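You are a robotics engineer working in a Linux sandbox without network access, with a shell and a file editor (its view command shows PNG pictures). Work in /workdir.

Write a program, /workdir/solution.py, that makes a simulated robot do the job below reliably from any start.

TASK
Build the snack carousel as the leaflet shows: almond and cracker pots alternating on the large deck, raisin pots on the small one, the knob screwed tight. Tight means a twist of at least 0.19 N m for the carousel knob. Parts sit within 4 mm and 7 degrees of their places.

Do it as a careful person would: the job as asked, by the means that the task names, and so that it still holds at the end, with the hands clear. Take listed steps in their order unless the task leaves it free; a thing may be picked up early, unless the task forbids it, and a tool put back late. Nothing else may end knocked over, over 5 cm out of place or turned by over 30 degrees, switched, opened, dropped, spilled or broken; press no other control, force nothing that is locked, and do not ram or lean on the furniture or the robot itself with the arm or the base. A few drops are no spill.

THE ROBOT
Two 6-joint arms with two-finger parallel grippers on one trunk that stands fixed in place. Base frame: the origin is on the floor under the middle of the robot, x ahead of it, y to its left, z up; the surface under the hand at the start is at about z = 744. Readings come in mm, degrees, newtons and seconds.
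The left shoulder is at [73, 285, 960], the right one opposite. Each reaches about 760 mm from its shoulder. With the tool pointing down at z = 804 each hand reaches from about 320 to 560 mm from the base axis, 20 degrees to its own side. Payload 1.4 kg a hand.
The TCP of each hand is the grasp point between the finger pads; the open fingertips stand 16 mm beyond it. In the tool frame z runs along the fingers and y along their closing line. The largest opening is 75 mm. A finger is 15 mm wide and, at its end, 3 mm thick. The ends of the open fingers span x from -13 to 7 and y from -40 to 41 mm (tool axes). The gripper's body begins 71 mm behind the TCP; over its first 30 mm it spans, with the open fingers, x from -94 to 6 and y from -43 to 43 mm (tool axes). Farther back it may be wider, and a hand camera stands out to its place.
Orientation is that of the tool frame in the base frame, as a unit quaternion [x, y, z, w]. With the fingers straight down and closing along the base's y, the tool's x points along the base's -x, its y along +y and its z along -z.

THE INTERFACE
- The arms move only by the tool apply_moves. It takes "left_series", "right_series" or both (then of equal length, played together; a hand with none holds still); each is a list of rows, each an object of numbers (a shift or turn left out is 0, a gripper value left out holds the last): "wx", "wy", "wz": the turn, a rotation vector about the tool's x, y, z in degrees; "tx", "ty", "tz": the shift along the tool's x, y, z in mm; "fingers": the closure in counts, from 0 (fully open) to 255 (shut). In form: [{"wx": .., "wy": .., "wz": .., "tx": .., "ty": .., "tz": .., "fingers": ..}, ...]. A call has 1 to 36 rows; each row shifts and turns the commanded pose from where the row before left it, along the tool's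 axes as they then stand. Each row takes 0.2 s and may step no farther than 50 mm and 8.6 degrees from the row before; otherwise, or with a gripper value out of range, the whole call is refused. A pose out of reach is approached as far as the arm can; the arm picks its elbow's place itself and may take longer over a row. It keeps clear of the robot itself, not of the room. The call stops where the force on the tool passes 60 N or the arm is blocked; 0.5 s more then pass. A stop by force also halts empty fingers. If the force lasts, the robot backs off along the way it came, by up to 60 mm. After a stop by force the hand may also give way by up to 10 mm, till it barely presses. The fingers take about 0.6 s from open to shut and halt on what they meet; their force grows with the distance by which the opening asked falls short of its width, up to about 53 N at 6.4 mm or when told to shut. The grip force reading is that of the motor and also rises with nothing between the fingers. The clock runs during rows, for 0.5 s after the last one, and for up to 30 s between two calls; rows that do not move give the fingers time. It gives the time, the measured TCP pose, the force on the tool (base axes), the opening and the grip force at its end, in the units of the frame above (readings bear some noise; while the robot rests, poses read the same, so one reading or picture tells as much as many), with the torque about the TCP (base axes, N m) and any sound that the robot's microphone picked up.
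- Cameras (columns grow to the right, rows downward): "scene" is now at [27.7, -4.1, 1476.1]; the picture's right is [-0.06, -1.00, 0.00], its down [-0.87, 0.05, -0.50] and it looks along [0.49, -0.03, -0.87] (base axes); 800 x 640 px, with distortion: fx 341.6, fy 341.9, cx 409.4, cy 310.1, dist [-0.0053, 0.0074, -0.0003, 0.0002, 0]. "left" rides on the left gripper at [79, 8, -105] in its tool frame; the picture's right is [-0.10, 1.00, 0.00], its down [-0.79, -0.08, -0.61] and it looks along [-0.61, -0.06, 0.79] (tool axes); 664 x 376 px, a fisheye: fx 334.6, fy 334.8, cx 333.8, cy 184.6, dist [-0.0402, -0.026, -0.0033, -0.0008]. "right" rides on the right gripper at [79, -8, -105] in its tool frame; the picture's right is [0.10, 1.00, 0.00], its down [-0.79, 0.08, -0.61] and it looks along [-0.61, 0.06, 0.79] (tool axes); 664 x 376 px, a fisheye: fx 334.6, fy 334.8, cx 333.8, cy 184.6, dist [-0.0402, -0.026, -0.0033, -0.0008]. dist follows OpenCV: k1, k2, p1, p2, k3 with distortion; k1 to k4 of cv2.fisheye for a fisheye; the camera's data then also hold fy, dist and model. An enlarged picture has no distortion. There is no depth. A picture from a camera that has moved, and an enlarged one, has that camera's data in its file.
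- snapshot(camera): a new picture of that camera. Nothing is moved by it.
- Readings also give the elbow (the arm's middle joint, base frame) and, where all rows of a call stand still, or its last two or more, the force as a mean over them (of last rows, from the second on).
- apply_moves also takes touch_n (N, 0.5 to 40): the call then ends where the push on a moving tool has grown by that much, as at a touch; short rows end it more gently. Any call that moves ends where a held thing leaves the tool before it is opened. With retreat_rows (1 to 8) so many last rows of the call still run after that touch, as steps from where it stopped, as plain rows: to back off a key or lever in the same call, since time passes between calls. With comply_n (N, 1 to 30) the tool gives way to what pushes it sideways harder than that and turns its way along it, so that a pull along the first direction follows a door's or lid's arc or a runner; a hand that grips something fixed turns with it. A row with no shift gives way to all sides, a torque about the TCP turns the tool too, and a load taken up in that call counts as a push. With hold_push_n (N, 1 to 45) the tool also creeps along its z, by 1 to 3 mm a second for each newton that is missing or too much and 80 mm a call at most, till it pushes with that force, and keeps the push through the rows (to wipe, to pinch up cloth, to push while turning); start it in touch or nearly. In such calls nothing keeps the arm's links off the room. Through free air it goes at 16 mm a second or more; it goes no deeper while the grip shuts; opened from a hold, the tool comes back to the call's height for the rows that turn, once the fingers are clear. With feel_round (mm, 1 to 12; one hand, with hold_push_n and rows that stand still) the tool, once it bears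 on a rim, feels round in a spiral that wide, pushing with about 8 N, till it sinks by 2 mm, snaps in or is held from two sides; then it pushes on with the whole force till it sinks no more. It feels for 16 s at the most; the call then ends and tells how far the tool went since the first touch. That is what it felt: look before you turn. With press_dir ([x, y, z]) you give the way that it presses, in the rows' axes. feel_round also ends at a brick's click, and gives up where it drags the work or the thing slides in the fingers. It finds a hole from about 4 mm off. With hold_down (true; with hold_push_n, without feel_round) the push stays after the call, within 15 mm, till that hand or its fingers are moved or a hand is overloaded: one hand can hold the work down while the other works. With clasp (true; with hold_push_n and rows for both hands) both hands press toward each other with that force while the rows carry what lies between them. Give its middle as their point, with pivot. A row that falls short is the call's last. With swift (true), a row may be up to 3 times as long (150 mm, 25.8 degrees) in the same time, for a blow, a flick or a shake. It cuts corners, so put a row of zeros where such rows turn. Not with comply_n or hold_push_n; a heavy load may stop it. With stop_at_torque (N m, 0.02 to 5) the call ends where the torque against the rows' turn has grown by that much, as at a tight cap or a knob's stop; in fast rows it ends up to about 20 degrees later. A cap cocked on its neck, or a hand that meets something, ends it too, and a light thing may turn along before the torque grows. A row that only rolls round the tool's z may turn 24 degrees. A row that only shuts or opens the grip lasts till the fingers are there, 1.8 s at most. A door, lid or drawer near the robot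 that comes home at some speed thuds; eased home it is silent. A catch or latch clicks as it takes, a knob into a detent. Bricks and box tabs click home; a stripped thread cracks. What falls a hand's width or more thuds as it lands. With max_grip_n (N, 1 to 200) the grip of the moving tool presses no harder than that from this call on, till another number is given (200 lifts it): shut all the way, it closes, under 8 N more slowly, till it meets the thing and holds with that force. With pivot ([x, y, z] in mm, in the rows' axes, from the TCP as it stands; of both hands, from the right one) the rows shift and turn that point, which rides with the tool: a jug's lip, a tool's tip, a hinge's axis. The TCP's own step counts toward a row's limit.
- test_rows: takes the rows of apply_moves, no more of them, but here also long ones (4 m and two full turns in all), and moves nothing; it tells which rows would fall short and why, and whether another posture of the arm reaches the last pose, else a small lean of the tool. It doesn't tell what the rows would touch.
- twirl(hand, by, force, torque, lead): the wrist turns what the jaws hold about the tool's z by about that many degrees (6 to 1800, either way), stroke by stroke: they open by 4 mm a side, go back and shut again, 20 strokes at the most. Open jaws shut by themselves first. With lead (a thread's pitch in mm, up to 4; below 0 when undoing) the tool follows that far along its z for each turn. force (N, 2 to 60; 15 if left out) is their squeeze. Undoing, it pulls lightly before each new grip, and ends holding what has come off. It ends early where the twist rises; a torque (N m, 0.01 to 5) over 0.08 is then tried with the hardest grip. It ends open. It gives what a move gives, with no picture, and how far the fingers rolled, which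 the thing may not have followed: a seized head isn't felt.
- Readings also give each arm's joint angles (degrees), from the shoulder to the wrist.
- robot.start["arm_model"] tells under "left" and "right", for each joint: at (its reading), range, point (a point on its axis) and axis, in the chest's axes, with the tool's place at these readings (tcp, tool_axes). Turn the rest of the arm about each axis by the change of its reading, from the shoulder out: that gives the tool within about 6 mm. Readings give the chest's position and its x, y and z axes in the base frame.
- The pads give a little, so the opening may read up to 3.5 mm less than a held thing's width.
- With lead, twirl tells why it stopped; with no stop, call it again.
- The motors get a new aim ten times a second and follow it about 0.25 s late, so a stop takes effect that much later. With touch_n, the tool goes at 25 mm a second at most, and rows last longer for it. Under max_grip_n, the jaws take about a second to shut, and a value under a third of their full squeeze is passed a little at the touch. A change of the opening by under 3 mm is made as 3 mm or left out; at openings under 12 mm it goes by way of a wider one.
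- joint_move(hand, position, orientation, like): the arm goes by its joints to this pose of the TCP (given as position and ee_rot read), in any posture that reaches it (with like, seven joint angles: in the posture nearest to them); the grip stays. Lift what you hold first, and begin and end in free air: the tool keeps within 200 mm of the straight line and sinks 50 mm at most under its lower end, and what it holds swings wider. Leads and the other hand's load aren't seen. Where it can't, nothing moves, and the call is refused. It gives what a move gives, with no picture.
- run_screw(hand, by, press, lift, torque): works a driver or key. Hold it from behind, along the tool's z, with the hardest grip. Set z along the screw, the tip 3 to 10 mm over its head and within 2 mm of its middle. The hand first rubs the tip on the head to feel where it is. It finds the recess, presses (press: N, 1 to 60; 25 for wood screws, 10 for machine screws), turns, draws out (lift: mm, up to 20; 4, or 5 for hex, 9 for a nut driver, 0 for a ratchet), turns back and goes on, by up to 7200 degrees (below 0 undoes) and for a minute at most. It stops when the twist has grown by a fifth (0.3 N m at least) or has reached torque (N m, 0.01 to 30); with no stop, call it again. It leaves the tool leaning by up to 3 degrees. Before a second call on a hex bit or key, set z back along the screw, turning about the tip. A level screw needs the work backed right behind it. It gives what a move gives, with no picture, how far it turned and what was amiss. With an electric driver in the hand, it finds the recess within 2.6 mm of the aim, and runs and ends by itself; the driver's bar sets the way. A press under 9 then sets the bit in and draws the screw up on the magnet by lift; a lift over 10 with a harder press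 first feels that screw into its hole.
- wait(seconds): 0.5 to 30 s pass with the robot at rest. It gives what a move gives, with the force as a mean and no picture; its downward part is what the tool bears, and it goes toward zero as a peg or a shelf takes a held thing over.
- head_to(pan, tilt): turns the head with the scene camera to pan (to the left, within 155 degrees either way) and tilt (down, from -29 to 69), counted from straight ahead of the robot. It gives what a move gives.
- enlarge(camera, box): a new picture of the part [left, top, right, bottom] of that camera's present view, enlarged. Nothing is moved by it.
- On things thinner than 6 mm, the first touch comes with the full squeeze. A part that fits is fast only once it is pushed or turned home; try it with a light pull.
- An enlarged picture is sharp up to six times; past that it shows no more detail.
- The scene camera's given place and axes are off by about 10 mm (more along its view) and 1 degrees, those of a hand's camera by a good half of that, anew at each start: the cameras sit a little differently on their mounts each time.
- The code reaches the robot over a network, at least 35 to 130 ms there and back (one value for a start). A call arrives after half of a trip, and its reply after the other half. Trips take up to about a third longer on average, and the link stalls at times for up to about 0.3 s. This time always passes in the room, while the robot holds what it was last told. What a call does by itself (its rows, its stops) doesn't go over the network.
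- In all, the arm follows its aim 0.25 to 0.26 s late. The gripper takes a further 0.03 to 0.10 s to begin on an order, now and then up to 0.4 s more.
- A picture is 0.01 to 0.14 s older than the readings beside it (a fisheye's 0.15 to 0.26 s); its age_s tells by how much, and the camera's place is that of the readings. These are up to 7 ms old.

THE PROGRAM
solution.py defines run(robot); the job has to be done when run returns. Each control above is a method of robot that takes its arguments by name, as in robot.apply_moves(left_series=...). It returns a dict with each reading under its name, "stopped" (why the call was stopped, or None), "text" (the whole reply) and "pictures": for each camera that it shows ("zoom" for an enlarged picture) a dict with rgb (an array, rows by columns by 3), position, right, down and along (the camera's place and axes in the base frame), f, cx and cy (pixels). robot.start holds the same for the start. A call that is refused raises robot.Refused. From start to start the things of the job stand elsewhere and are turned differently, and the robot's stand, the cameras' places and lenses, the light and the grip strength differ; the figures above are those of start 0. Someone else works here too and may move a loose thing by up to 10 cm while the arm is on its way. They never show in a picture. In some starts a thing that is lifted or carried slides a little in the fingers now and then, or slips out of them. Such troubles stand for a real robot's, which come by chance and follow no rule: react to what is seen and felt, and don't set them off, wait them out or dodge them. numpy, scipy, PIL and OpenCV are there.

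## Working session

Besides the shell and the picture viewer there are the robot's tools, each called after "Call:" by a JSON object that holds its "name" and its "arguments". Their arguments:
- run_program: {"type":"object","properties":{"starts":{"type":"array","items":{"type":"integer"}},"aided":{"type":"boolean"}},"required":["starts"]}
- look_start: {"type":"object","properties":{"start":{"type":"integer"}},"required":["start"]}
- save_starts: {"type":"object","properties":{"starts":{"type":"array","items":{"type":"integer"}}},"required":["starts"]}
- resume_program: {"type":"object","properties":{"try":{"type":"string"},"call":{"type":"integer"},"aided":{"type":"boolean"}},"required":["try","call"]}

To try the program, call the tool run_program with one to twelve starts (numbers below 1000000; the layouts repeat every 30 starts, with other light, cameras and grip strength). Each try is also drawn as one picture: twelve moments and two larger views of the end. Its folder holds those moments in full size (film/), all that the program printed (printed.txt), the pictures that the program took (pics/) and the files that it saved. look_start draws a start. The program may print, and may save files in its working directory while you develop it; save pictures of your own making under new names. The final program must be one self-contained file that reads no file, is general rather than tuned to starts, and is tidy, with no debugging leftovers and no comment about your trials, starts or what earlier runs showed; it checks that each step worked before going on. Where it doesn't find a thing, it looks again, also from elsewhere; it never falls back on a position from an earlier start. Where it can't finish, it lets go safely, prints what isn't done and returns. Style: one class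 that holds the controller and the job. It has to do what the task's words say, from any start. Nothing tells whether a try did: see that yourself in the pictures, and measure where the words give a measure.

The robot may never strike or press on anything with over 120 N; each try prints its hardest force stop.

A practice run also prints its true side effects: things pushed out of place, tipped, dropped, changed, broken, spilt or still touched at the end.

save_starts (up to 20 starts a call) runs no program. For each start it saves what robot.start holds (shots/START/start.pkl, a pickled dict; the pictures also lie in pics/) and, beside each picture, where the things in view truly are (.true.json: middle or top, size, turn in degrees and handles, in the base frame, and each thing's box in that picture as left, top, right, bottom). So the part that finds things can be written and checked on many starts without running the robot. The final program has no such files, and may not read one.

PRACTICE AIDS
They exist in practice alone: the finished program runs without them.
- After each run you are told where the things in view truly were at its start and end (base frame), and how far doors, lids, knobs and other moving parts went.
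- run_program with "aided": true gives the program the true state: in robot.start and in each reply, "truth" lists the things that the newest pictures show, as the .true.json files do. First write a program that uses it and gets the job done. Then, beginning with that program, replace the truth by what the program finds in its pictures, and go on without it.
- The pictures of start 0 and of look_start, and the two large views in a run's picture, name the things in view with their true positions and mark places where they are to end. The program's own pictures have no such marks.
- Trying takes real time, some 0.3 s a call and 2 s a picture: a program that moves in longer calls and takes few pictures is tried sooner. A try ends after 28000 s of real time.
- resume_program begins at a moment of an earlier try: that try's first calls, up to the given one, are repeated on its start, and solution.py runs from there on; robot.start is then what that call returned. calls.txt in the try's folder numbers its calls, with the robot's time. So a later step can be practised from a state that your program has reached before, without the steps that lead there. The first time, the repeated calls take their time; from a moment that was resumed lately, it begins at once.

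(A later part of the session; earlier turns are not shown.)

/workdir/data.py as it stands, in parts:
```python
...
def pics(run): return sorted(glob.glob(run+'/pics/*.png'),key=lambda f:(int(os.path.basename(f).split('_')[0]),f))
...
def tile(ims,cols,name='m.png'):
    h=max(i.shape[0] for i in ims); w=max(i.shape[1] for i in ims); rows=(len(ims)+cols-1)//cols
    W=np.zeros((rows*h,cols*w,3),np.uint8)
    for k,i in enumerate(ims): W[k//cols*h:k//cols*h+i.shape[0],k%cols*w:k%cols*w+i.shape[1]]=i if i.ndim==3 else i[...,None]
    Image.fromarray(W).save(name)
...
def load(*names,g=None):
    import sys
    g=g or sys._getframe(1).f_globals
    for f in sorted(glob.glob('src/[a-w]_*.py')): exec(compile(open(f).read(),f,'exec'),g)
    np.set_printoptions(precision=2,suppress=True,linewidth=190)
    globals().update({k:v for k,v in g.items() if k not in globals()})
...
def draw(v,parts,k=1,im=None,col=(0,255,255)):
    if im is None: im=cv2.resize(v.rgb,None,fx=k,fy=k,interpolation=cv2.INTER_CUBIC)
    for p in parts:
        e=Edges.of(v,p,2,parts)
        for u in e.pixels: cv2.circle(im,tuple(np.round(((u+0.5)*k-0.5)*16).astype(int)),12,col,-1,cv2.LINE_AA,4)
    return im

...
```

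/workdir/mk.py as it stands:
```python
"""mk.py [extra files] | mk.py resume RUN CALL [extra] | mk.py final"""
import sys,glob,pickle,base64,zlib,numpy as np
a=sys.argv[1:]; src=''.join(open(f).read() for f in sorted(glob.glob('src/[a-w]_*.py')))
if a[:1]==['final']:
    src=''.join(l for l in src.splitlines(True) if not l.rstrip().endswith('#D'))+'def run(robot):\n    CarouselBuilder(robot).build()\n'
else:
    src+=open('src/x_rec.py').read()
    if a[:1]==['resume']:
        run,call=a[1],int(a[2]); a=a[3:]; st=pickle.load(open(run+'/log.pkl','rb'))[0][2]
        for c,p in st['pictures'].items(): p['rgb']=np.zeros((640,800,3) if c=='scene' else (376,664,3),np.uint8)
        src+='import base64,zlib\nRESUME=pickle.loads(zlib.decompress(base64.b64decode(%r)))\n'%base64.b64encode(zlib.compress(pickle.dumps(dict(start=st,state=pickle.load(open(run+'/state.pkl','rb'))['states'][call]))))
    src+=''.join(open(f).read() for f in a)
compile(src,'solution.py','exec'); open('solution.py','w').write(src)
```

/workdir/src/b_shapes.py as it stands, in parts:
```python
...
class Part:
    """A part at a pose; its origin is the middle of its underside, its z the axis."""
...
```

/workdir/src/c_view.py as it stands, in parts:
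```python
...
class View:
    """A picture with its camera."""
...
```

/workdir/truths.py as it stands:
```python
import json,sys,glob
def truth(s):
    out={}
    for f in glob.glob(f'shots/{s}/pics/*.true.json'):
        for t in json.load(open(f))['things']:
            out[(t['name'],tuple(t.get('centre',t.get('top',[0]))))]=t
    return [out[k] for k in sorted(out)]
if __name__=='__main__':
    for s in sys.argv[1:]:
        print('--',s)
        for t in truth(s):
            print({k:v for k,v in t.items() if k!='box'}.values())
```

```bash
cd /workdir && cat src/w_job.py
```

```text
# --------------------------------------------------------------------- job

PARKED = np.array([-15, -38, 92, 80, 90, 0.0])
GRIP_FORCES = {"large deck": 45, "small deck": 40, "bearing": 30, "knob": 40}
STEPS = ["bearing", "large deck", *["pot"] * 6, "long spacer", "small deck", *["pot"] * 3, "short spacer", "collar", "knob"]


def wrapped(degrees, period=360):
    return (degrees + period / 2) % period - period / 2


def bearing_of(vector):
    return np.degrees(np.arctan2(vector[..., 1], vector[..., 0]))


class CarouselBuilder:
    """Holds the robot's controller and builds the carousel with it."""

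    def __init__(self, robot):
        self.robot = robot
        self.left, self.right = self.arms = [Arm(side, robot.start) for side in ("left", "right")]
        self.scene = None
        self.free_rings = []
        self.random = np.random.default_rng(0)

    # ---- moving

    def call(self, control, **arguments):
        try:
            reply = getattr(self.robot, control)(**arguments)
        except self.robot.Refused as refusal:
            raise Trouble(refusal) from refusal
        for arm in self.arms:
            if arm.side + "_position" in reply:
                arm.read(reply)
        return reply

    def play(self, arm, commands, opening=None, **options):
        """Runs one row for each commanded pose."""
        for first in range(0, len(commands), 36):
            rows, pose = [], arm.command
            for command in commands[first:first + 36]:
                values = difference(inverse(pose) @ command, np.eye(4)).round(4).tolist()
                rows.append(dict(zip(("tx", "ty", "tz", "wx", "wy", "wz"), values)))
                pose = command
            if opening is not None:
                rows[0]["fingers"] = round(255 * (1 - min(opening, 75) / 75))
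            stopped = self.call("apply_moves", **{arm.side + "_series": rows}, **options)["stopped"]
            arm.command = arm.reading if stopped else pose
            if stopped:
                raise Trouble(stopped)

    def steer(self, arm, tools, touching=False, **options):
        """Takes the tool through these poses. In free air, most of what it misses by is made up in the next move."""
        commands, expected = arm.commands(tools)
        self.play(arm, commands, **options)
        if not touching:
            arm.command = blend(arm.command, arm.command @ inverse(expected) @ arm.reading, 0.6)
        self.robot.misses.append((touching, len(tools), *difference(arm.reading, expected)))  #D

    def glide(self, arm, tool, step=10, **options):
        start = arm.tool
        self.steer(arm, paced(np.array([start, *line_of_poses(start, tool, step, 5)]), step, 5), **options)

    def settle(self, arm, tool, tolerance, rounds=4):
        for _ in range(rounds):
            if norm((arm.tool - tool)[:3, 3] * [1, 1, 0.6]) < tolerance:
                break
            self.steer(arm, [tool])

    def set_fingers(self, arm, opening, rows=3, **options):
        self.play(arm, [arm.command] * rows, opening, **options)

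    def room(self):
        """While parts are missing, anything may stand anywhere on the table."""
        unknown = [(frame(pos=[500, 0, TABLE]), np.array([900, 900, 70]))] if self.scene.missing() and not self.holder else []
        return Room(self.scene.parts, self.scene.furniture, unknown)

    @property
    def holder(self):
        return next((arm for arm in self.arms if arm.held), None)

    def balls(self, arm, opening=None):
        balls = hand_balls(arm, arm.width if opening is None else opening)
        return np.vstack([balls, load_balls(arm.held)]) if arm.held else balls

    def travel(self, arm, joints, opening=None, margin=0):
        path = route(arm, self.room(), self.balls(arm, opening) + [0, 0, 0, margin], joints)
        if path is None:
            raise Trouble("there is no clear way for the arm")
        self.steer(arm, paced(arm.chain(path)[0], 30 if arm.held else 40, 7.3), opening=opening)

    def staging(self, arm, tool, direction, least, opening=None):
        """The nearest pose along this direction at which the hand is well clear of everything."""
        tools = shifted(tool, np.arange(least, least + 100, 10)[:, None] * direction)
        joints, leeway = arm.solve(tools)
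        clearance = self.room().clearance(*arm_balls(arm, joints, self.balls(arm, opening)))
        return tools[np.argmax(np.minimum(clearance, 14) - 100 * np.cumsum(leeway < -1))]

    def come_to(self, arm, tool, direction, least, opening=None):
        self.travel(arm, arm.solve(self.staging(arm, tool, direction, least, opening)[None])[0][0], opening)

    def park(self, but=None):
        for arm in self.arms:
            if arm is not but and norm(arm.joints - PARKED) > 12:
                self.travel(arm, PARKED)

    def clear_view(self):
        self.glide(self.left, frame(spin([0, 1, 0], 180), [230, 330, 990]), 30)
        for arm in self.right, self.left:
            self.steer(arm, paced(arm.chain(np.linspace(arm.joints, PARKED, 40))[0], 40, 7.3))

    # ---- looking

    def overhead_view(self):
        wide = View(self.robot.start["pictures"]["scene"])
        size = (wide.focal[0] * np.array([0.68, 0.544])).astype(int)
        corners = [np.clip(wide.middle + wide.focal * [x, y] - size / 2, 0, wide.size - size).astype(int)
                   for x, y in ((-0.62, 0.05), (0, 0.04), (0.62, 0.05))]
        return overhead([self.call("enlarge", camera="scene", box=np.r_[corner, corner + size].tolist())["pictures"]["zoom"]
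                         for corner in corners])

    def hand_view(self, arm, zoom_at=None):
        self.call("wait", seconds=0.5)
        if zoom_at is None:
            picture = self.call("snapshot", camera=arm.side)["pictures"][arm.side]
        else:
            wide = View(self.robot.start["pictures"][arm.side])
            corner = np.clip(wide.project(zoom_at, arm.tool @ arm.lens) - 150, [60, 0], wide.size - [360, 300]).astype(int)
            picture = self.call("enlarge", camera=arm.side, box=np.r_[corner, corner + 300].tolist())["pictures"]["zoom"]
        view = View(picture, arm)
        view.pose = arm.camera(view)[0]
        view.block_fingers()
        view.n = len(self.robot.log) - 1  #D
        return view

    def tour(self, arm, points, count, leans=(-25, 40), margin=0):
        """Views of these points from the hand's camera in different postures."""
        self.park(but=arm)
        pattern, views = View(self.robot.start["pictures"][arm.side], arm), []
        pattern.opening = 75
        pattern.block_fingers()
        for joints in outlooks(arm, self.room(), pattern, points, count, leans, self.random):
            with contextlib.suppress(Trouble):
                self.travel(arm, joints, 75, margin)
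                views.append(self.hand_view(arm))
        return views

    def side_of_table(self, arm):
        """Points all over the part of the table that this arm works on."""
        ys = slice(-580, 61, 40) if arm is self.right else slice(0, 581, 40)
        return carry(self.scene.furniture.pose, np.mgrid[-180:181:40, ys, 25:26].reshape(3, -1).T)

    def survey(self):
        """Finds the parts, their size and each arm's errors, from pictures taken in many postures."""
        self.call("head_to", pan=0, tilt=57)
        self.clear_view()
        views = [self.overhead_view()]
        scene = self.scene = Scene(views[0])
        post = np.array([scene.foot.on_axis(height) for height in range(0, 200, 20)])
        for arm, count in (self.left, 4), (self.right, 8):
            own = self.tour(arm, self.side_of_table(arm), count, margin=20) + self.tour(arm, post, 3, (35, 55), 20)
            arm.mount = fit_mount(own, arm.mount)[0]
            scene.estimate.enter(arm, Arm.SPREAD)
            for view in own:
                view.block_fingers()
            for _ in range(2):
                views += [view for view in sorted(own, key=lambda view: abs(view.angles[5]))
                          if view not in views and scene.observe(view, reaches=(5, 3, 2, 2), search=True)]
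            print('calib', len(own), len(views), scene.scale)  #D
        views[0].pose = scene.head.pose
        scene.furniture = Furniture(views[0], scene.foot)
        for pot in [part for part in scene.loose if part.kind in POTS]:
            scene.drop(pot)
        scene.search(views)
        scene.restart(self.arms, views)
        if scene.missing():
            self.look_again()

    def look_again(self):
        """Checks where everything is, and searches for what is not there."""
        scene = self.scene
        self.park()
        views = [self.overhead_view()]
        views[0].carrier = scene.head
        scene.observe(views[0])
        for part in scene.lost(views[0]):
            scene.drop(part)
        for count in 4, 8:
            for arm in {self.left if kind in DECKS else self.right for kind in scene.missing()}:
                points = self.side_of_table(arm)
                near = cdist(points, np.reshape(scene.last_seen, (-1, 3))).min(1, initial=999) < 130
                views += [view for view in self.tour(arm, points[near] if near.any() else points, count) if scene.observe(view)]
            scene.last_seen = []
            scene.search(views)

    def check_hold(self, arm, view):
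        """Measures where the held part sits in the fingers."""
        seen = copy.copy(view)
        seen.carrier = Head(arm.lens)
        estimate = Estimate(self.scene.scale)
        spread = [2, 0.4, 2, 0.7, 4, 0.7 + 5 * (arm.held.kind in DECKS)]
        for thing, values in (estimate, [0]), (seen.carrier, np.zeros(6)), (arm.held, spread):
            estimate.enter(thing, values)
        return estimate.observe(seen, [arm.held], [], (5, 3, 2, 2), search=True)

    # ---- handling

    def take(self, arm, part, grip):
        scene, opening = self.scene, opening_for(part, 6)
        self.park(but=arm)
        self.come_to(arm, part.pose @ grip, way_out(part.pose @ grip), 40, opening)
        scene.estimate.loosen(part, [2, 2, 0, 0, 0, 0])
        view = self.hand_view(arm)
        scene.observe(view, search=True)
        edges = Edges.of(view, part, 3, scene.parts)
        if edges.share_in_view > 0.3 and support([edges]) < 0.35:
            scene.drop(part)
            raise Trouble(f"the {part.kind} is not where it was")
        tool = part.pose @ grip
        self.glide(arm, shifted(tool, 22 * way_out(tool)))
        self.glide(arm, tool, 6)
        self.settle(arm, tool, 1.2, 2)
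        self.set_fingers(arm, 0, 7, max_grip_n=GRIP_FORCES.get(part.kind, 22))
        print('  closed %.1f/%.1f' % (arm.width, part.girth), difference(arm.tool, tool)[:3])  #D
        scene.drop(part)
        if abs(arm.width + 1 - part.girth) > 4:
            raise Trouble(f"the fingers missed the {part.kind}")
        held = part.at(inverse(arm.tool) @ part.pose)
        pinch = held.on_axis(grip[2, 3])
        arm.held = held.at(shifted(turn_about(pinch, aligning(held.axis, held.axis * [1, 0, 1])) @ held.pose, pinch * [0, -1, 0]))
        self.glide(arm, self.staging(arm, arm.tool, UP, 30))

    def hover(self, arm, base, goal, entry):
        """Brings the held part over its goal and measures both anew. Gives the tool's pose for the goal, and
        how far short of that it has to let go."""
        costs, short = setting_costs(arm, self.room(), goal, inverse(arm.held.pose)[None], entry)
        if np.isinf(costs.min()):
            raise Trouble(f"the {goal.kind} cannot be set there as it is held")
        relative = inverse(base.pose) @ goal.pose @ frame(spin(UP, AROUND[costs.argmin()]))
        tool = base.pose @ relative @ inverse(arm.held.pose)
        self.come_to(arm, tool, UP, entry + 15)
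        self.glide(arm, shifted(tool, (entry + 12) * UP))
        view = self.hand_view(arm, carry(arm.tool, arm.held.middle) if goal.kind in (*WASHERS, "knob") else None)
        self.check_hold(arm, view)
        self.scene.observe(view, search=True)
        return base.pose @ relative @ inverse(arm.held.pose), short.flat[costs.argmin()]

    def let_go(self, arm, direction):
        self.set_fingers(arm, arm.width + 11)
        arm.held = None
        self.glide(arm, self.staging(arm, arm.tool, direction, 30))

    def set_down(self, arm, stop):
        tool, _ = self.hover(arm, stop, stop, 0)
        self.glide(arm, shifted(tool, -UP), 4, touching=True)
        self.scene.loose.append(stop)
        self.scene.enter(stop, 3)
        self.let_go(arm, way_out(tool))
        self.scene.observe(self.hand_view(arm), search=True)

    def move_aside(self, parts):
        """Sets one of these parts down at a free spot: the first one that can be taken."""
        for part in parts:
            stops = self.scene.stops(part.kind)
            if way := stops and Planner(self.arms, self.room(), stops).best([part]):
                self.take(*way[:3])
                return self.set_down(way[0], way[3])
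        raise Trouble("what is in the way cannot be moved")

    def fetch(self, seat, entry):
        """Gets a part into a hand so that it can go to this seat. Gives the arm."""
        scene = self.scene
        for _ in range(7):
            parts = [part for part in scene.loose if part.kind == seat.kind]
            if not parts:
                raise Trouble(f"no {seat.kind} is in sight")
            if way := Planner(self.arms, self.room(), scene.stops(seat.kind), seat, entry).best(parts):
                arm, part, grip, target = way
                self.take(arm, part, grip)
                if target is seat:
                    return arm
                self.set_down(arm, target)
            else:
                others = [other for other in scene.loose if other not in parts and other.kind not in DECKS]
                self.move_aside(sorted(others, key=lambda other: min(other.distance(part.middle) for part in parts))[:3])
        raise Trouble(f"no grip on the {seat.kind} suits its seat")

    def insert(self, arm, rim, depth, play, tries):
        """Lowers the held part past a rim; where it lands on the rim, tries the likeliest place beside that.
        Gives the tool's pose at the rim's height where it went in, or None."""
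        offsets = play * np.mgrid[-4:4.1:0.2, -4:4.1:0.2, :1].reshape(3, -1).T
        belief = np.exp(-0.25 * (norm(offsets) / play) ** 2)
        for _ in range(tries):
            aim = shifted(rim, offsets[belief.argmax()])
            self.glide(arm, shifted(aim, 4 * UP), 4)
            self.settle(arm, shifted(aim, 3.5 * UP), 0.7)
            self.glide(arm, shifted(aim, -depth * UP), 3, touching=True)
            miss = (arm.tool - rim)[:3] @ arm.held.pose[:, 3]
            print('   peck', play, offsets[belief.argmax()][:2], miss, arm.force)  #D
            if miss[2] < -0.45 * depth:
                return shifted(rim, miss * [1, 1, 0])
            belief *= 1 - 0.95 * np.exp(-(norm(offsets - miss * [1, 1, 0]) / play) ** 2)
        return None

    def feel_in(self, arm):
        self.steer(arm, [arm.tool], touching=True)
        try:
            self.play(arm, [arm.command] * 3, hold_push_n=5, feel_round=2.5, press_dir=(-arm.tool[2, :3]).tolist())
        finally:
            arm.command = arm.reading

    # ---- the steps

    def thread(self, kind):
        """Puts a part on the post."""
        scene, foot = self.scene, self.scene.foot
        while kind == "large deck" and (near := [part for part in scene.loose if part.kind not in DECKS and
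                                                 norm((np.vstack(list(part.rims())) - foot.top)[:, :2]).min() < scene.sweep]):
            self.move_aside(near)
        seat = scene.next_seat(kind)
        entry, stud = foot.top[2] - seat.pose[2, 3], foot.height - foot.drums[1, 3]
        arm = self.holder or self.fetch(seat, entry)
        tool, short = self.hover(arm, foot, scene.next_seat(kind), entry)
        rim = self.insert(arm, shifted(tool, entry * UP), 8, 1.5, 14)
        scene.estimate.loosen_together([*scene.stack, *scene.pots], 0.5, 0)
        if rim is None:
            raise Trouble(f"the {kind} did not go over the stud")
        if kind == "knob":
            return self.screw(arm, rim)
        shoulder = self.insert(arm, shifted(rim, -stud * UP), 8, 0.6, 6)
        if shoulder is None:
            with contextlib.suppress(Trouble):
                self.feel_in(arm)
            print('   felt', (arm.tool - rim)[:3, 3])  #D
            if arm.tool[2, 3] > rim[2, 3] - stud - 4:
                raise Trouble(f"the {kind} did not go over the post")
        end = shifted(tool, (arm.tool - tool)[:3, 3] * [1, 1, 0] + short * UP)
        for height in np.linspace(arm.tool[2, 3] - end[2, 3], 0, 2 + int(abs(arm.tool[2, 3] - end[2, 3]) / 25))[1:]:
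            self.glide(arm, shifted(end, height * UP), 7, touching=True)
            print('   slide', (arm.tool - shifted(end, height * UP))[:3, 3], arm.force, 'short %.0f' % short)  #D
            if arm.tool[2, 3] > end[2, 3] + height + 15:
                break
        seat = scene.next_seat(kind)
        seat.pose[:3, :3] = spin(UP, bearing_of((arm.tool @ arm.held.pose)[:3, 0]))
        scene.stack.append(seat)
        scene.estimate.enter(seat, [0.3, 0.3, 0.3, 0.2, 0.2, 6 * (kind in DECKS)])
        self.free_rings = list(range(len(seat.drums) - 2))
        self.let_go(arm, UP)
        scene.estimate.loosen_together([*scene.stack, *scene.pots], 1, 0)
        scene.observe(self.hand_view(arm), search=True)

    def ring_angles(self, deck):
        """For each of a deck's rings, how far round it is from the handiest place."""
        handy = bearing_of(self.right.kinematics.base - deck.middle)
        return wrapped(bearing_of(deck.drums[2:, :3] @ deck.pose[:3, :3].T) - handy)

    def turn_deck(self, arm, deck, degrees):
        """Turns a deck by the held pot that stands in one of its rings, as far as the arm can."""
        scene, start = self.scene, arm.tool
        riders, pot, shares = scene.riders(deck), carry(start, arm.held.middle), np.linspace(-0.3, 1, 9)
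        paths, costs = [np.tile(start, (len(shares), 1, 1))], np.zeros(len(shares))
        for angle in np.linspace(0, degrees, 2 + int(abs(degrees) / 5))[1:]:
            motion = turn_about(deck.middle, spin(UP, angle))
            tools = motion @ turn_about(pot, spin(UP, (shares - 1) * angle)) @ start
            room = Room([part.at(motion @ part.pose) if part in riders else part for part in scene.parts], scene.furniture)
            strains = np.maximum(costs, strain(arm, room, hand_balls(arm, arm.width + 10), tools, shifted(tools, 30 * UP)))
            if strains.min() > 6:
                break
            paths, costs = [*paths, tools], strains
        if len(paths) > 1:
            self.steer(arm, paced(np.array(paths)[:, costs.argmin()], 6, 6), touching=True)
            turned = bearing_of(carry(arm.tool, arm.held.middle) - deck.middle) - bearing_of(pot - deck.middle)
            for part in riders:
                part.pose = turn_about(deck.middle, spin(UP, turned)) @ part.pose
            print('   turn %.0f of %.0f share %.1f' % (wrapped(turned), degrees, shares[costs.argmin()]), (arm.tool - paths[-1][costs.argmin()])[:3, 3])  #D

    def place_pot(self):
        """Puts a pot into the handiest free ring of the top deck, and turns the deck on for the next one."""
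        scene, deck = self.scene, self.scene.stack[-1]
        ring = min(self.free_rings, key=lambda ring: abs(self.ring_angles(deck)[ring]))
        entry = deck.drums[2, 3] - deck.drums[2, 2]
        arm = self.holder or self.fetch(scene.ring_seat(deck, ring), entry)
        scene.estimate.loosen_together(scene.riders(deck), 0, 2)
        tool, _ = self.hover(arm, deck, scene.ring_seat(deck, ring), entry)
        if self.insert(arm, shifted(tool, entry * UP), entry + 1.5, 1.6, 8) is None:
            raise Trouble("the pot did not go into its ring")
        angles, others = self.ring_angles(deck), [other for other in self.free_rings if other != ring]
        if others:
            self.turn_deck(arm, deck, -min(angles[others], key=abs) * 0.8)
        elif deck.kind == "small deck":
            self.turn_deck(arm, deck, wrapped(self.ring_angles(scene.stack[2])[1] - angles[0], 120))
        pot, self.free_rings = scene.ring_seat(deck, ring), others
        scene.pots.append(pot)
        scene.estimate.enter(pot, [1, 1, 1, 2, 2, 0])
        self.let_go(arm, UP)
        scene.estimate.loosen_together([*scene.stack, *scene.pots], 0.5, 0)
        scene.estimate.loosen_together(scene.riders(deck), 0, 4)
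        scene.observe(self.hand_view(arm), search=True)
        print('   pot sits', pot.pose[:3, 3] - scene.ring_seat(deck, ring).pose[:3, 3], '%.1f' % pot.tilt)  #D

    def screw(self, arm, rim):
        pass

    def recover(self):
        """After a mishap: gets the hands clear and looks where everything is."""
        for arm in self.arms:
            if arm.held and abs(arm.width + 1 - arm.held.girth) > 4:
                self.scene.last_seen.append(np.append(arm.tool[:2, 3], TABLE))
                arm.held = None
            if norm(arm.joints - PARKED) > 12:
                if not arm.held:
                    self.set_fingers(arm, arm.width + 11)
                self.glide(arm, self.staging(arm, arm.tool, UP, 20))
        if not self.holder:
            self.look_again()

    def build(self):
        self.survey()
        for step in STEPS:
            for attempt in range(5):
                print('STEP', step, attempt, 'call', len(self.robot.log) - 1, 't', self.robot.t); self.robot.keep(self)  #D
                try:
                    if attempt:
                        self.recover()
                    self.place_pot() if step == "pot" else self.thread(step)
                    break
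                except Trouble as trouble:
                    print('TROUBLE', trouble)  #D
            else:
                return
```

```bash
cd /workdir && python3 mk.py && cat data.py | head -80 && cat mock.py
```

```text
import json,glob,os,numpy as np,pickle
from PIL import Image
from truths import truth
def pic(f):
    p=json.load(open(f[:-4]+'.json')); p['rgb']=np.array(Image.open(f).convert('RGB')); p['file']=f; return p
def pics(run): return sorted(glob.glob(run+'/pics/*.png'),key=lambda f:(int(os.path.basename(f).split('_')[0]),f))
RUNS={int(r.split('start')[1]):r for r in glob.glob('runs/00[678]_start*')}
def tile(ims,cols,name='m.png'):
    h=max(i.shape[0] for i in ims); w=max(i.shape[1] for i in ims); rows=(len(ims)+cols-1)//cols
    W=np.zeros((rows*h,cols*w,3),np.uint8)
    for k,i in enumerate(ims): W[k//cols*h:k//cols*h+i.shape[0],k%cols*w:k%cols*w+i.shape[1]]=i if i.ndim==3 else i[...,None]
    Image.fromarray(W).save(name)
import cv2
def load(*names,g=None):
    import sys
    g=g or sys._getframe(1).f_globals
    for f in sorted(glob.glob('src/[a-w]_*.py')): exec(compile(open(f).read(),f,'exec'),g)
    np.set_printoptions(precision=2,suppress=True,linewidth=190)
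    globals().update({k:v for k,v in g.items() if k not in globals()})
KIND={'thrust bearing':'bearing','brass collar':'collar','carousel knob':'knob','marble foot':'foot'}
def true_scale(T):
    a=[(t['size'][0],{'large deck':202,'small deck':156}[t['name']]) for t in T if t['name'] in('large deck','small deck')]
    return sum(x for x,_ in a)/sum(y for _,y in a)
def true_parts(T,s,upright=True):
    out=[]
    for t in T:
        k=KIND.get(t['name'],t['name'])
        if k not in DRUMS or (upright and t['tilt']>1): continue
        p=Part.around(k,np.array(t['centre']),UP,s); p.pose[:3,:3]=spin(UP,t['yaw']+90); p.t=t; out.append(p)
    return out
def draw(v,parts,k=1,im=None,col=(0,255,255)):
    if im is None: im=cv2.resize(v.rgb,None,fx=k,fy=k,interpolation=cv2.INTER_CUBIC)
    for p in parts:
        e=Edges.of(v,p,2,parts)
        for u in e.pixels: cv2.circle(im,tuple(np.round(((u+0.5)*k-0.5)*16).astype(int)),12,col,-1,cv2.LINE_AA,4)
    return im

def replay(s):
    """arms and views of a recorded survey run"""
    F=pics(RUNS[s]); L=pickle.load(open(RUNS[s]+'/log.pkl','rb')); st=dict(L[0][2]); st['pictures']={c:pic(RUNS[s]+f'/pics/000_{c}.png') for c in('left','right')}
    A={h:Arm(h,st) for h in('left','right')}; V=[]; i=3
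    for n,k,r in L[1:]:
        for h in A:
            if h+'_position' in r: A[h].read(r)
        if r['pictures']:
            v=View(pic(F[i]),A.get(k['camera'])); v.name=k['camera']; V.append(v); i+=1
    return A,V
import pickle,numpy as np
from scipy.spatial.transform import Rotation
class Mock:
    class Refused(Exception): pass
    def __init__(s,g,start):
        s.g=g; s.start=pickle.load(open(f'shots/{start}/start.pkl','rb')); s.s={k:v for k,v in s.start.items() if k!='pictures'}; s.n=0; s.t=0
        s.K={h:g['Kinematics'](h,s.start['arm_model'][h],np.array(s.start['chest position'])) for h in('left','right')}
        s.T={h:g['frame'](Rotation.from_quat(s.start[h+'_ee_rot']).as_matrix(),s.start[h+'_position']) for h in s.K}
    def out(s,**k): s.n+=1; return {**s.s,'text':'','stopped':None,'pictures':{},'t':s.t,**k}
    def wait(s,seconds): s.t+=seconds; return s.out()
    def head_to(s,**k): return s.out()
    def snapshot(s,camera): return s.out(pictures={camera:s.start['pictures'][camera]})
    def enlarge(s,camera,box): return s.out(pictures={'zoom':s.start['pictures'][camera]})
    def apply_moves(s,**k):
        g=s.g
        for h in s.K:
            rows=k.get(h+'_series',[]); assert len(rows)<=36
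            for r in rows:
                t=np.array([r[a] for a in('tx','ty','tz')]); w=np.array([r[a] for a in('wx','wy','wz')]); assert g['norm'](t)<=50 and g['norm'](w)<=8.6,(t,w)
                s.T[h]=s.T[h]@g['frame'](g['rotation'](w),t); q,f=s.K[h].solve(s.T[h][None]); q=q[0]; s.t+=.2
                if (q<s.K[h].limits[:,0]).any() or (q>s.K[h].limits[:,1]).any() or f[0]<10: print('MOCK limit',h,q,f)
                if 'fingers' in r: assert 0<=r['fingers']<=255; s.s[h+'_width']=75*(1-r['fingers']/255)
                s.s[h+'_position']=list(s.T[h][:3,3]); s.s[h+'_ee_rot']=list(Rotation.from_matrix(s.T[h][:3,:3]).as_quat()); s.s[h+'_joint angles']=list(np.insert(q,2,0))
        s.t+=.5; return s.out()
if __name__=='__main__':
    import sys,os; g={}; exec(compile(open('solution.py').read(),'/workdir/solution.py','exec'),g); m=Mock(g,int(sys.argv[1]))
    g['Estimate'].observe=lambda *a,**k:True; g['fit_mount']=lambda v,m:(m,1); os.chdir('/tmp'); g['run'](m); print(m.n,'calls',m.t,'s')
```

Call:
{"name": "run_program", "arguments": {"starts": [19]}}

```text
start 19: the program ran to its end; ended at 451 s after 284 calls; force stops 0; side effects: carousel bearing is still touched; picture: runs/015_start19/film.png
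truly, at the start (base frame, mm): thrust bearing middle [387.0, -204.0, 751.0], turned -80.0 degrees; large deck middle [352.0, 250.0, 765.0], turned -93.0 degrees; almond pot middle [497.0, -280.0, 777.0], turned -10.0 degrees; cracker pot middle [579.0, -255.0, 777.0], turned 20.0 degrees; almond pot middle [581.0, -425.0, 777.0], turned 130.0 degrees; cracker pot middle [591.0, -323.0, 777.0], turned 36.0 degrees; almond pot middle [388.0, -385.0, 777.0], turned -61.0 degrees; cracker pot middle [463.0, -191.0, 777.0], turned -150.0 degrees; long spacer middle [401.0, -287.0, 766.0], turned -80.0 degrees; small deck middle [421.0, 462.0, 763.0], turned -30.0 degrees; raisin pot middle [622.0, -514.0, 769.0], turned -107.0 degrees; raisin pot middle [491.0, -356.0, 769.0], turned -70.0 degrees; raisin pot middle [455.0, -491.0, 769.0], turned -171.0 degrees; short spacer middle [515.0, -151.0, 754.0], turned 135.0 degrees; brass collar middle [475.0, -427.0, 750.0], turned 31.0 degrees; carousel knob middle [554.0, -491.0, 766.0], turned 56.0 degrees
truly, at the end (base frame, mm): thrust bearing middle [468.0, -14.0, 943.0], turned -6.0 degrees; large deck middle [352.0, 250.0, 765.0], turned -93.0 degrees; almond pot middle [497.0, -280.0, 777.0], turned -10.0 degrees; cracker pot middle [579.0, -255.0, 777.0], turned 20.0 degrees; almond pot middle [581.0, -425.0, 777.0], turned 130.0 degrees; cracker pot middle [591.0, -323.0, 777.0], turned 36.0 degrees; almond pot middle [388.0, -385.0, 777.0], turned -61.0 degrees; cracker pot middle [463.0, -191.0, 777.0], turned -150.0 degrees; long spacer middle [401.0, -287.0, 766.0], turned -80.0 degrees; small deck middle [421.0, 462.0, 763.0], turned -30.0 degrees; raisin pot middle [622.0, -514.0, 769.0], turned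 -107.0 degrees; raisin pot middle [491.0, -356.0, 769.0], turned -70.0 degrees; raisin pot middle [455.0, -491.0, 769.0], turned -171.0 degrees; short spacer middle [515.0, -151.0, 754.0], turned 135.0 degrees; brass collar middle [475.0, -427.0, 750.0], turned 31.0 degrees; carousel knob middle [554.0, -491.0, 766.0], turned 56.0 degrees
 -0.6 -0.2]
   see 99 + foot 0.80/0.23 [ 0.5 -0.   0.8] low 1.00 
   peck 1.5 [0. 0.] [ 2.1  0.5 -4. ] [0.6 0.5 0.3]
   peck 0.6 [0. 0.] [8.1 5.2 7.9] [-0.6  0.2  2.5]
   peck 0.6 [0. 0.] [6.2 3.9 7.5] [-0.4  0.5  3.2]
   peck 0.6 [0. 0.] [5.3 3.3 7.4] [-0.2 -0.6  5.6]
   peck 0.6 [0. 0.] [4.2 2.8 6.9] [-0.4  0.   7.3]
   peck 0.6 [0. 0.] [4.6 2.4 6.4] [-0.1 -0.4  8.7]
   peck 0.6 [0. 0.] [4.  2.2 6.1] [ 0.2 -0.8  9.1]
   !! call 140 the right tool went since the first touch: [-0.1, -2.9, 0.3]
   felt [ 2.9 -0.2 -5.8]
TROUBLE the bearing did not go over the post
STEP bearing 2 call 140 t 249.6
   hold + [ 4.5  0.   1.1  0.   2.6 -0. ]
   see 145 + foot 0.62/0.24 [-0.7 -0.2 -0.2] low 1.00 
   peck 1.5 [0. 0.] [ 0.3 -0.6 -7.5] [-1.3 -0.4 -0.9]
   peck 0.6 [0. 0.] [5.7 3.6 5.7] [-1.1  0.5  1.1]
   peck 0.6 [0. 0.] [6.2 4.2 5.6] [ 0.1 -0.5  3.2]
   peck 0.6 [0. 0.] [5.4 4.6 5.3] [-0.5  0.2  2.1]
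   peck 0.6 [0. 0.] [5.2 3.9 5.1] [-0.2  0.1  4. ]
   peck 0.6 [0. 0.] [6.2 3.6 5.3] [-0.7 -0.1  3.2]
   peck 0.6 [0. 0.] [5.  4.1 4.8] [-0.8  1.3  3.1]
   !! call 188 the right tool went since the first touch: [-0.3, -3.2, -0.5]
   felt [ 4.   0.3 -9. ]
TROUBLE the bearing did not go over the post
STEP bearing 3 call 188 t 317.0
   hold + [ 0.1  0.  -0.  -0.  -0.   0.1]
   see 193 + foot 0.81/0.19 [-1.4 -0.9 -0.9] low 1.00 
   peck 1.5 [0. 0.] [ 1.2 -0.5 -7. ] [ 0.7  0.2 -0.4]
   peck 0.6 [0. 0.] [5.5 3.6 5.6] [ 0.3 -0.1  1.7]
   peck 0.6 [0. 0.] [6.3 4.3 5.3] [ 0.3 -0.3  1.6]
   peck 0.6 [0. 0.] [4.9 4.  5.2] [-0.7  0.   2. ]
   peck 0.6 [0. 0.] [5.4 3.4 4.9] [ 0.1 -0.4  4.1]
   peck 0.6 [0. 0.] [4.9 3.5 4.9] [-0.5 -0.2  3.6]
   peck 0.6 [0. 0.] [4.5 2.8 4.7] [-3.4 -0.7  5.5]
   !! call 235 the right tool went since the first touch: [-0.6, 0.6, 0.2]
   felt [ 2.7  2.9 -8.3]
TROUBLE the bearing did not go over the post
STEP bearing 4 call 235 t 383.5
   hold + [-0.5  0.   0.4 -0.  -0.1  0. ]
   see 240 + foot 0.83/0.19 [-0.8 -0.8 -0.2] low 1.00 
   peck 1.5 [0. 0.] [ 0.1  1.3 -6.4] [ 0.4  0.2 -0.3]
   peck 0.6 [0. 0.] [5.7 4.8 5.9] [-0.2  0.6  0.9]
   peck 0.6 [0. 0.] [5.6 3.5 5.6] [ 0.8 -0.3  2.5]
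   peck 0.6 [0. 0.] [4.8 2.2 5.5] [ 0.  -1.   4.2]
   peck 0.6 [0. 0.] [5.5 3.6 5.2] [-0.9 -0.1  4.1]
   peck 0.6 [0. 0.] [4.1 3.6 5. ] [0.6 1.1 5.2]
   peck 0.6 [0. 0.] [4.  3.5 4.7] [-0.2 -1.1  5.4]
   !! call 284 the right tool went since the first touch: [-0.3, -3.1, -0.1]
   felt [ 2.1  1.3 -8.3]
TROUBLE the bearing did not go over the post
END t 451.3 real 517 cpu 34
```

```bash
cd /workdir && head -70 runs/015_start19/printed.txt; ls runs/015_start19/pics | tr '\n' ' '
```

```text
calib 7 8 1.068413404328221
calib 11 19 1.0711131943524423
  find raisin pot 1.05/0 1.21/0 1.18/0
  find cracker pot 1.11/0 1.09/0 1.09/0
  find almond pot 1.11/0 1.06/0 0.95/0
  find bearing 1.01/0
  find long spacer 0.39/93 0.95/0
  find short spacer 0.95/0
  find knob 1.00/0
  find collar 1.10/0
STEP bearing 0 call 62 t 102.8
 plan right bearing [ 389. -210.  754.] tilt 0 lean 15 hold 2 cost 9.5 take 2.8 stops 1 seat
   see 65 + bearing 0.90/1.00 [-1.  -1.9 -0.1] low 0.82 cracker pot
  closed 49.8/51.3 [-0.3  0.3  0.1]
   !! call 70 stopped in row 4 (right hand): the held thing left the tool; the commanded pose is now the measured one
TROUBLE stopped in row 4 (right hand): the held thing left the tool; the commanded pose is now the measured one
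STEP bearing 1 call 70 t 139.0
   see 79 + cracker pot 0.81/1.00 [0.1 0.1 0.1] low 0.28 almond pot
   see 82 + cracker pot 0.00/0.00 [-0.  -0.4 -0.3] low 0.84 knob
   see 85 + cracker pot 0.86/1.00 [-0.9  0.1 -0.8] low 0.83 knob
   see 88 + cracker pot 0.84/1.00 [ 1.  -0.2  0.6] low 0.84 cracker pot
  find bearing 1.03/0
 plan right bearing [ 388. -211.  756.] tilt 0 lean -55 hold 2 cost 6.9 take 5.3 stops 0 seat
   see 91 + bearing 0.84/1.00 [-2.7  2.9  1.1] low 0.35 almond pot
  closed 49.0/51.3 [1.  0.6 0.9]
   hold + [ 3.2 -0.1  2.4  0.2 -0.6 -0.2]
   see 99 + foot 0.80/0.23 [ 0.5 -0.   0.8] low 1.00 
   peck 1.5 [0. 0.] [ 2.1  0.5 -4. ] [0.6 0.5 0.3]
   peck 0.6 [0. 0.] [8.1 5.2 7.9] [-0.6  0.2  2.5]
   peck 0.6 [0. 0.] [6.2 3.9 7.5] [-0.4  0.5  3.2]
   peck 0.6 [0. 0.] [5.3 3.3 7.4] [-0.2 -0.6  5.6]
   peck 0.6 [0. 0.] [4.2 2.8 6.9] [-0.4  0.   7.3]
   peck 0.6 [0. 0.] [4.6 2.4 6.4] [-0.1 -0.4  8.7]
   peck 0.6 [0. 0.] [4.  2.2 6.1] [ 0.2 -0.8  9.1]
   !! call 140 the right tool went since the first touch: [-0.1, -2.9, 0.3]
   felt [ 2.9 -0.2 -5.8]
TROUBLE the bearing did not go over the post
STEP bearing 2 call 140 t 249.6
   hold + [ 4.5  0.   1.1  0.   2.6 -0. ]
   see 145 + foot 0.62/0.24 [-0.7 -0.2 -0.2] low 1.00 
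   peck 1.5 [0. 0.] [ 0.3 -0.6 -7.5] [-1.3 -0.4 -0.9]
   peck 0.6 [0. 0.] [5.7 3.6 5.7] [-1.1  0.5  1.1]
   peck 0.6 [0. 0.] [6.2 4.2 5.6] [ 0.1 -0.5  3.2]
   peck 0.6 [0. 0.] [5.4 4.6 5.3] [-0.5  0.2  2.1]
   peck 0.6 [0. 0.] [5.2 3.9 5.1] [-0.2  0.1  4. ]
   peck 0.6 [0. 0.] [6.2 3.6 5.3] [-0.7 -0.1  3.2]
   peck 0.6 [0. 0.] [5.  4.1 4.8] [-0.8  1.3  3.1]
   !! call 188 the right tool went since the first touch: [-0.3, -3.2, -0.5]
   felt [ 4.   0.3 -9. ]
TROUBLE the bearing did not go over the post
STEP bearing 3 call 188 t 317.0
   hold + [ 0.1  0.  -0.  -0.  -0.   0.1]
   see 193 + foot 0.81/0.19 [-1.4 -0.9 -0.9] low 1.00 
   peck 1.5 [0. 0.] [ 1.2 -0.5 -7. ] [ 0.7  0.2 -0.4]
   peck 0.6 [0. 0.] [5.5 3.6 5.6] [ 0.3 -0.1  1.7]
   peck 0.6 [0. 0.] [6.3 4.3 5.3] [ 0.3 -0.3  1.6]
   peck 0.6 [0. 0.] [4.9 4.  5.2] [-0.7  0.   2. ]
   peck 0.6 [0. 0.] [5.4 3.4 4.9] [ 0.1 -0.4  4.1]
   peck 0.6 [0. 0.] [4.9 3.5 4.9] [-0.5 -0.2  3.6]
   peck 0.6 [0. 0.] [4.5 2.8 4.7] [-3.4 -0.7  5.5]
   !! call 235 the right tool went since the first touch: [-0.6, 0.6, 0.2]
   felt [ 2.7  2.9 -8.3]
TROUBLE the bearing did not go over the post
STEP bearing 4 call 235 t 383.5
   hold + [-0.5  0.   0.4 -0.  -0.1  0. ]
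   see 240 + foot 0.83/0.19 [-0.8 -0.8 -0.2] low 1.00 
   peck 1.5 [0. 0.] [ 0.1  1.3 -6.4] [ 0.4  0.2 -0.3]
   peck 0.6 [0. 0.] [5.7 4.8 5.9] [-0.2  0.6  0.9]
   peck 0.6 [0. 0.] [5.6 3.5 5.6] [ 0.8 -0.3  2.5]
   peck 0.6 [0. 0.] [4.8 2.2 5.5] [ 0.  -1.   4.2]
000_left.json 000_left.png 000_right.json 000_right.png 000_scene.json 000_scene.png 006_zoom.json 006_zoom.png 007_zoom.json 007_zoom.png 008_zoom.json 008_zoom.png 012_left.json 012_left.png 015_left.json 015_left.png 019_left.json 019_left.png 023_left.json 023_left.png 027_left.json 027_left.png 031_left.json 031_left.png 034_left.json 034_left.png 040_right.json 040_right.png 043_right.json 043_right.png 047_right.json 047_right.png 050_right.json 050_right.png 054_right.json 054_right.png 058_right.json 058_right.png 062_right.json 062_right.png 066_right.json 066_right.png 070_right.json 070_right.png 074_right.json 074_right.png 077_right.json 077_right.png 081_right.json 081_right.png 092_zoom.json 092_zoom.png 093_zoom.json 093_zoom.png 094_zoom.json 094_zoom.png 097_right.json 097_right.png 101_right.json 101_right.png 104_right.json 104_right.png 108_right.json 108_right.png 112_right.json 112_right.png 121_zoom.json 121_zoom.png 172_zoom.json 172_zoom.png 224_zoom.json 224_zoom.png 274_zoom.json 274_zoom.png 
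```

View /workdir/runs/015_start19/film.png

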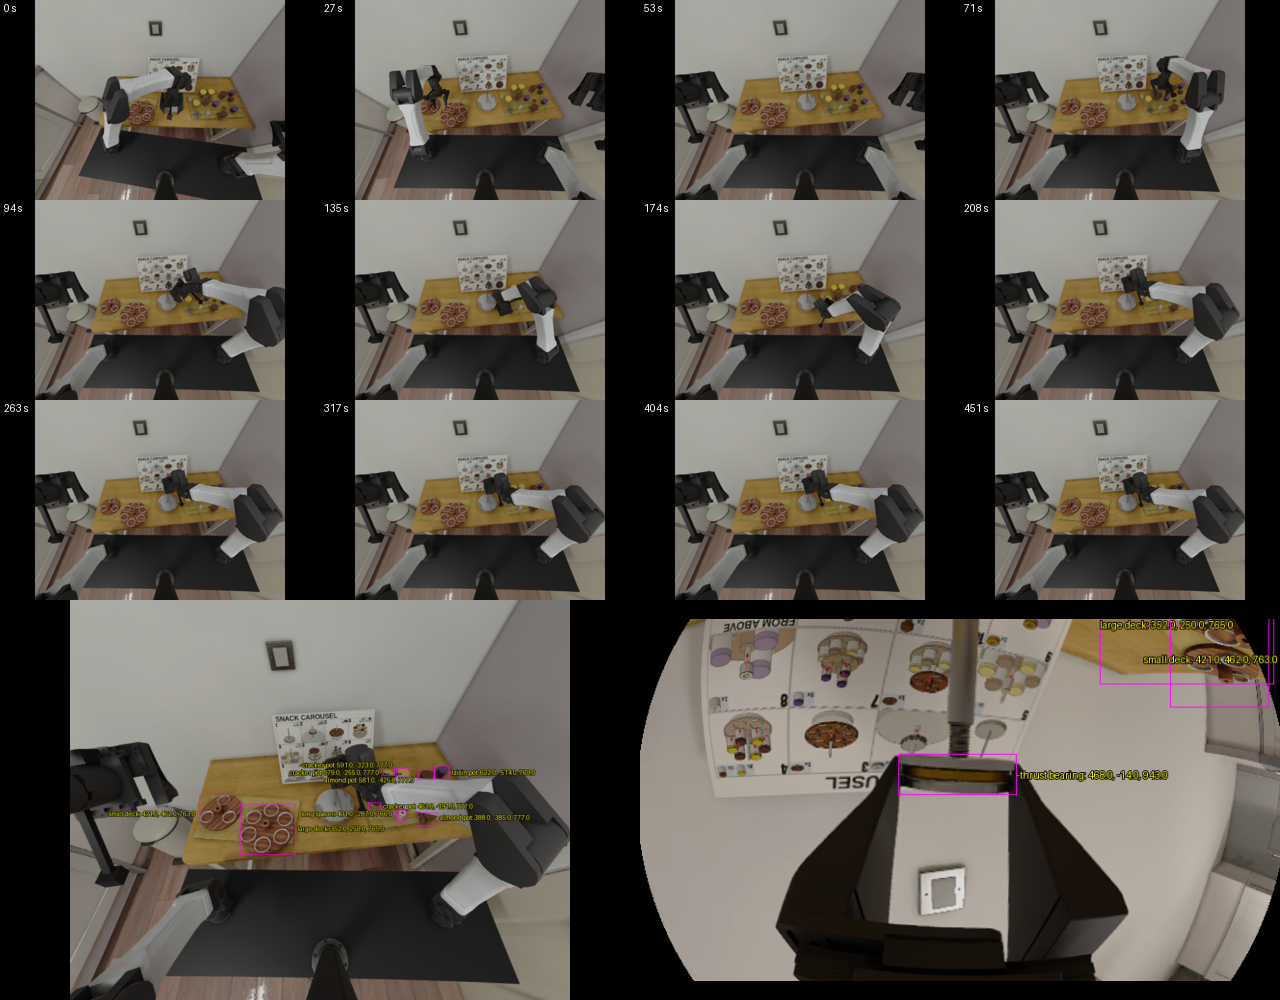

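```bash
cd /workdir && cat > show.py <<'E'
"""show.py RUN n1 n2 ... : pictures of those calls with the believed outlines -> m.png"""
import sys; from data import *; load()
run=sys.argv[1]; run=run if run.startswith('runs') else glob.glob('runs/%s*'%run)[0]
L=pickle.load(open(run+'/log.pkl','rb')); S=pickle.load(open(run+'/state.pkl','rb')); F=pics(run)
ns=[i for i,(n,k,r) in enumerate(L) if i and r['pictures']]; F=dict(zip(ns[::-1],F[::-1]))
ims=[]
for n in map(int,sys.argv[2:]):
    v=View(pic(F[n])); im=v.rgb.copy()
    if n in S['views']:
        v.pose=S['views'][n][0]; im=draw(v,[Part(*p) for p in S['views'][n][1]])
    k=664/max(im.shape[:2]); im=cv2.resize(im,None,fx=k,fy=k,interpolation=cv2.INTER_AREA)
    cv2.putText(im,str(n),(5,20),0,.7,(255,255,0),2); ims.append(im)
tile(ims,min(len(ims),2 if len(ims)<7 else 3))
E
python3 show.py 015 99 145 193 240; cat runs/015_start19/calls.txt | sed -n 60,75p | cut -c1-200
```

```text
60 101.7 s apply_moves
61 102.8 s wait
62 102.9 s snapshot
63 127.7 s apply_moves
64 128.8 s wait
65 128.8 s snapshot
66 130.3 s apply_moves
67 132.1 s apply_moves
68 134.7 s apply_moves
69 136.3 s apply_moves
70 139.0 s apply_moves
71 140.3 s apply_moves
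72 141.7 s apply_moves
73 146.3 s apply_moves
74 146.4 s enlarge
75 146.5 s enlarge
```

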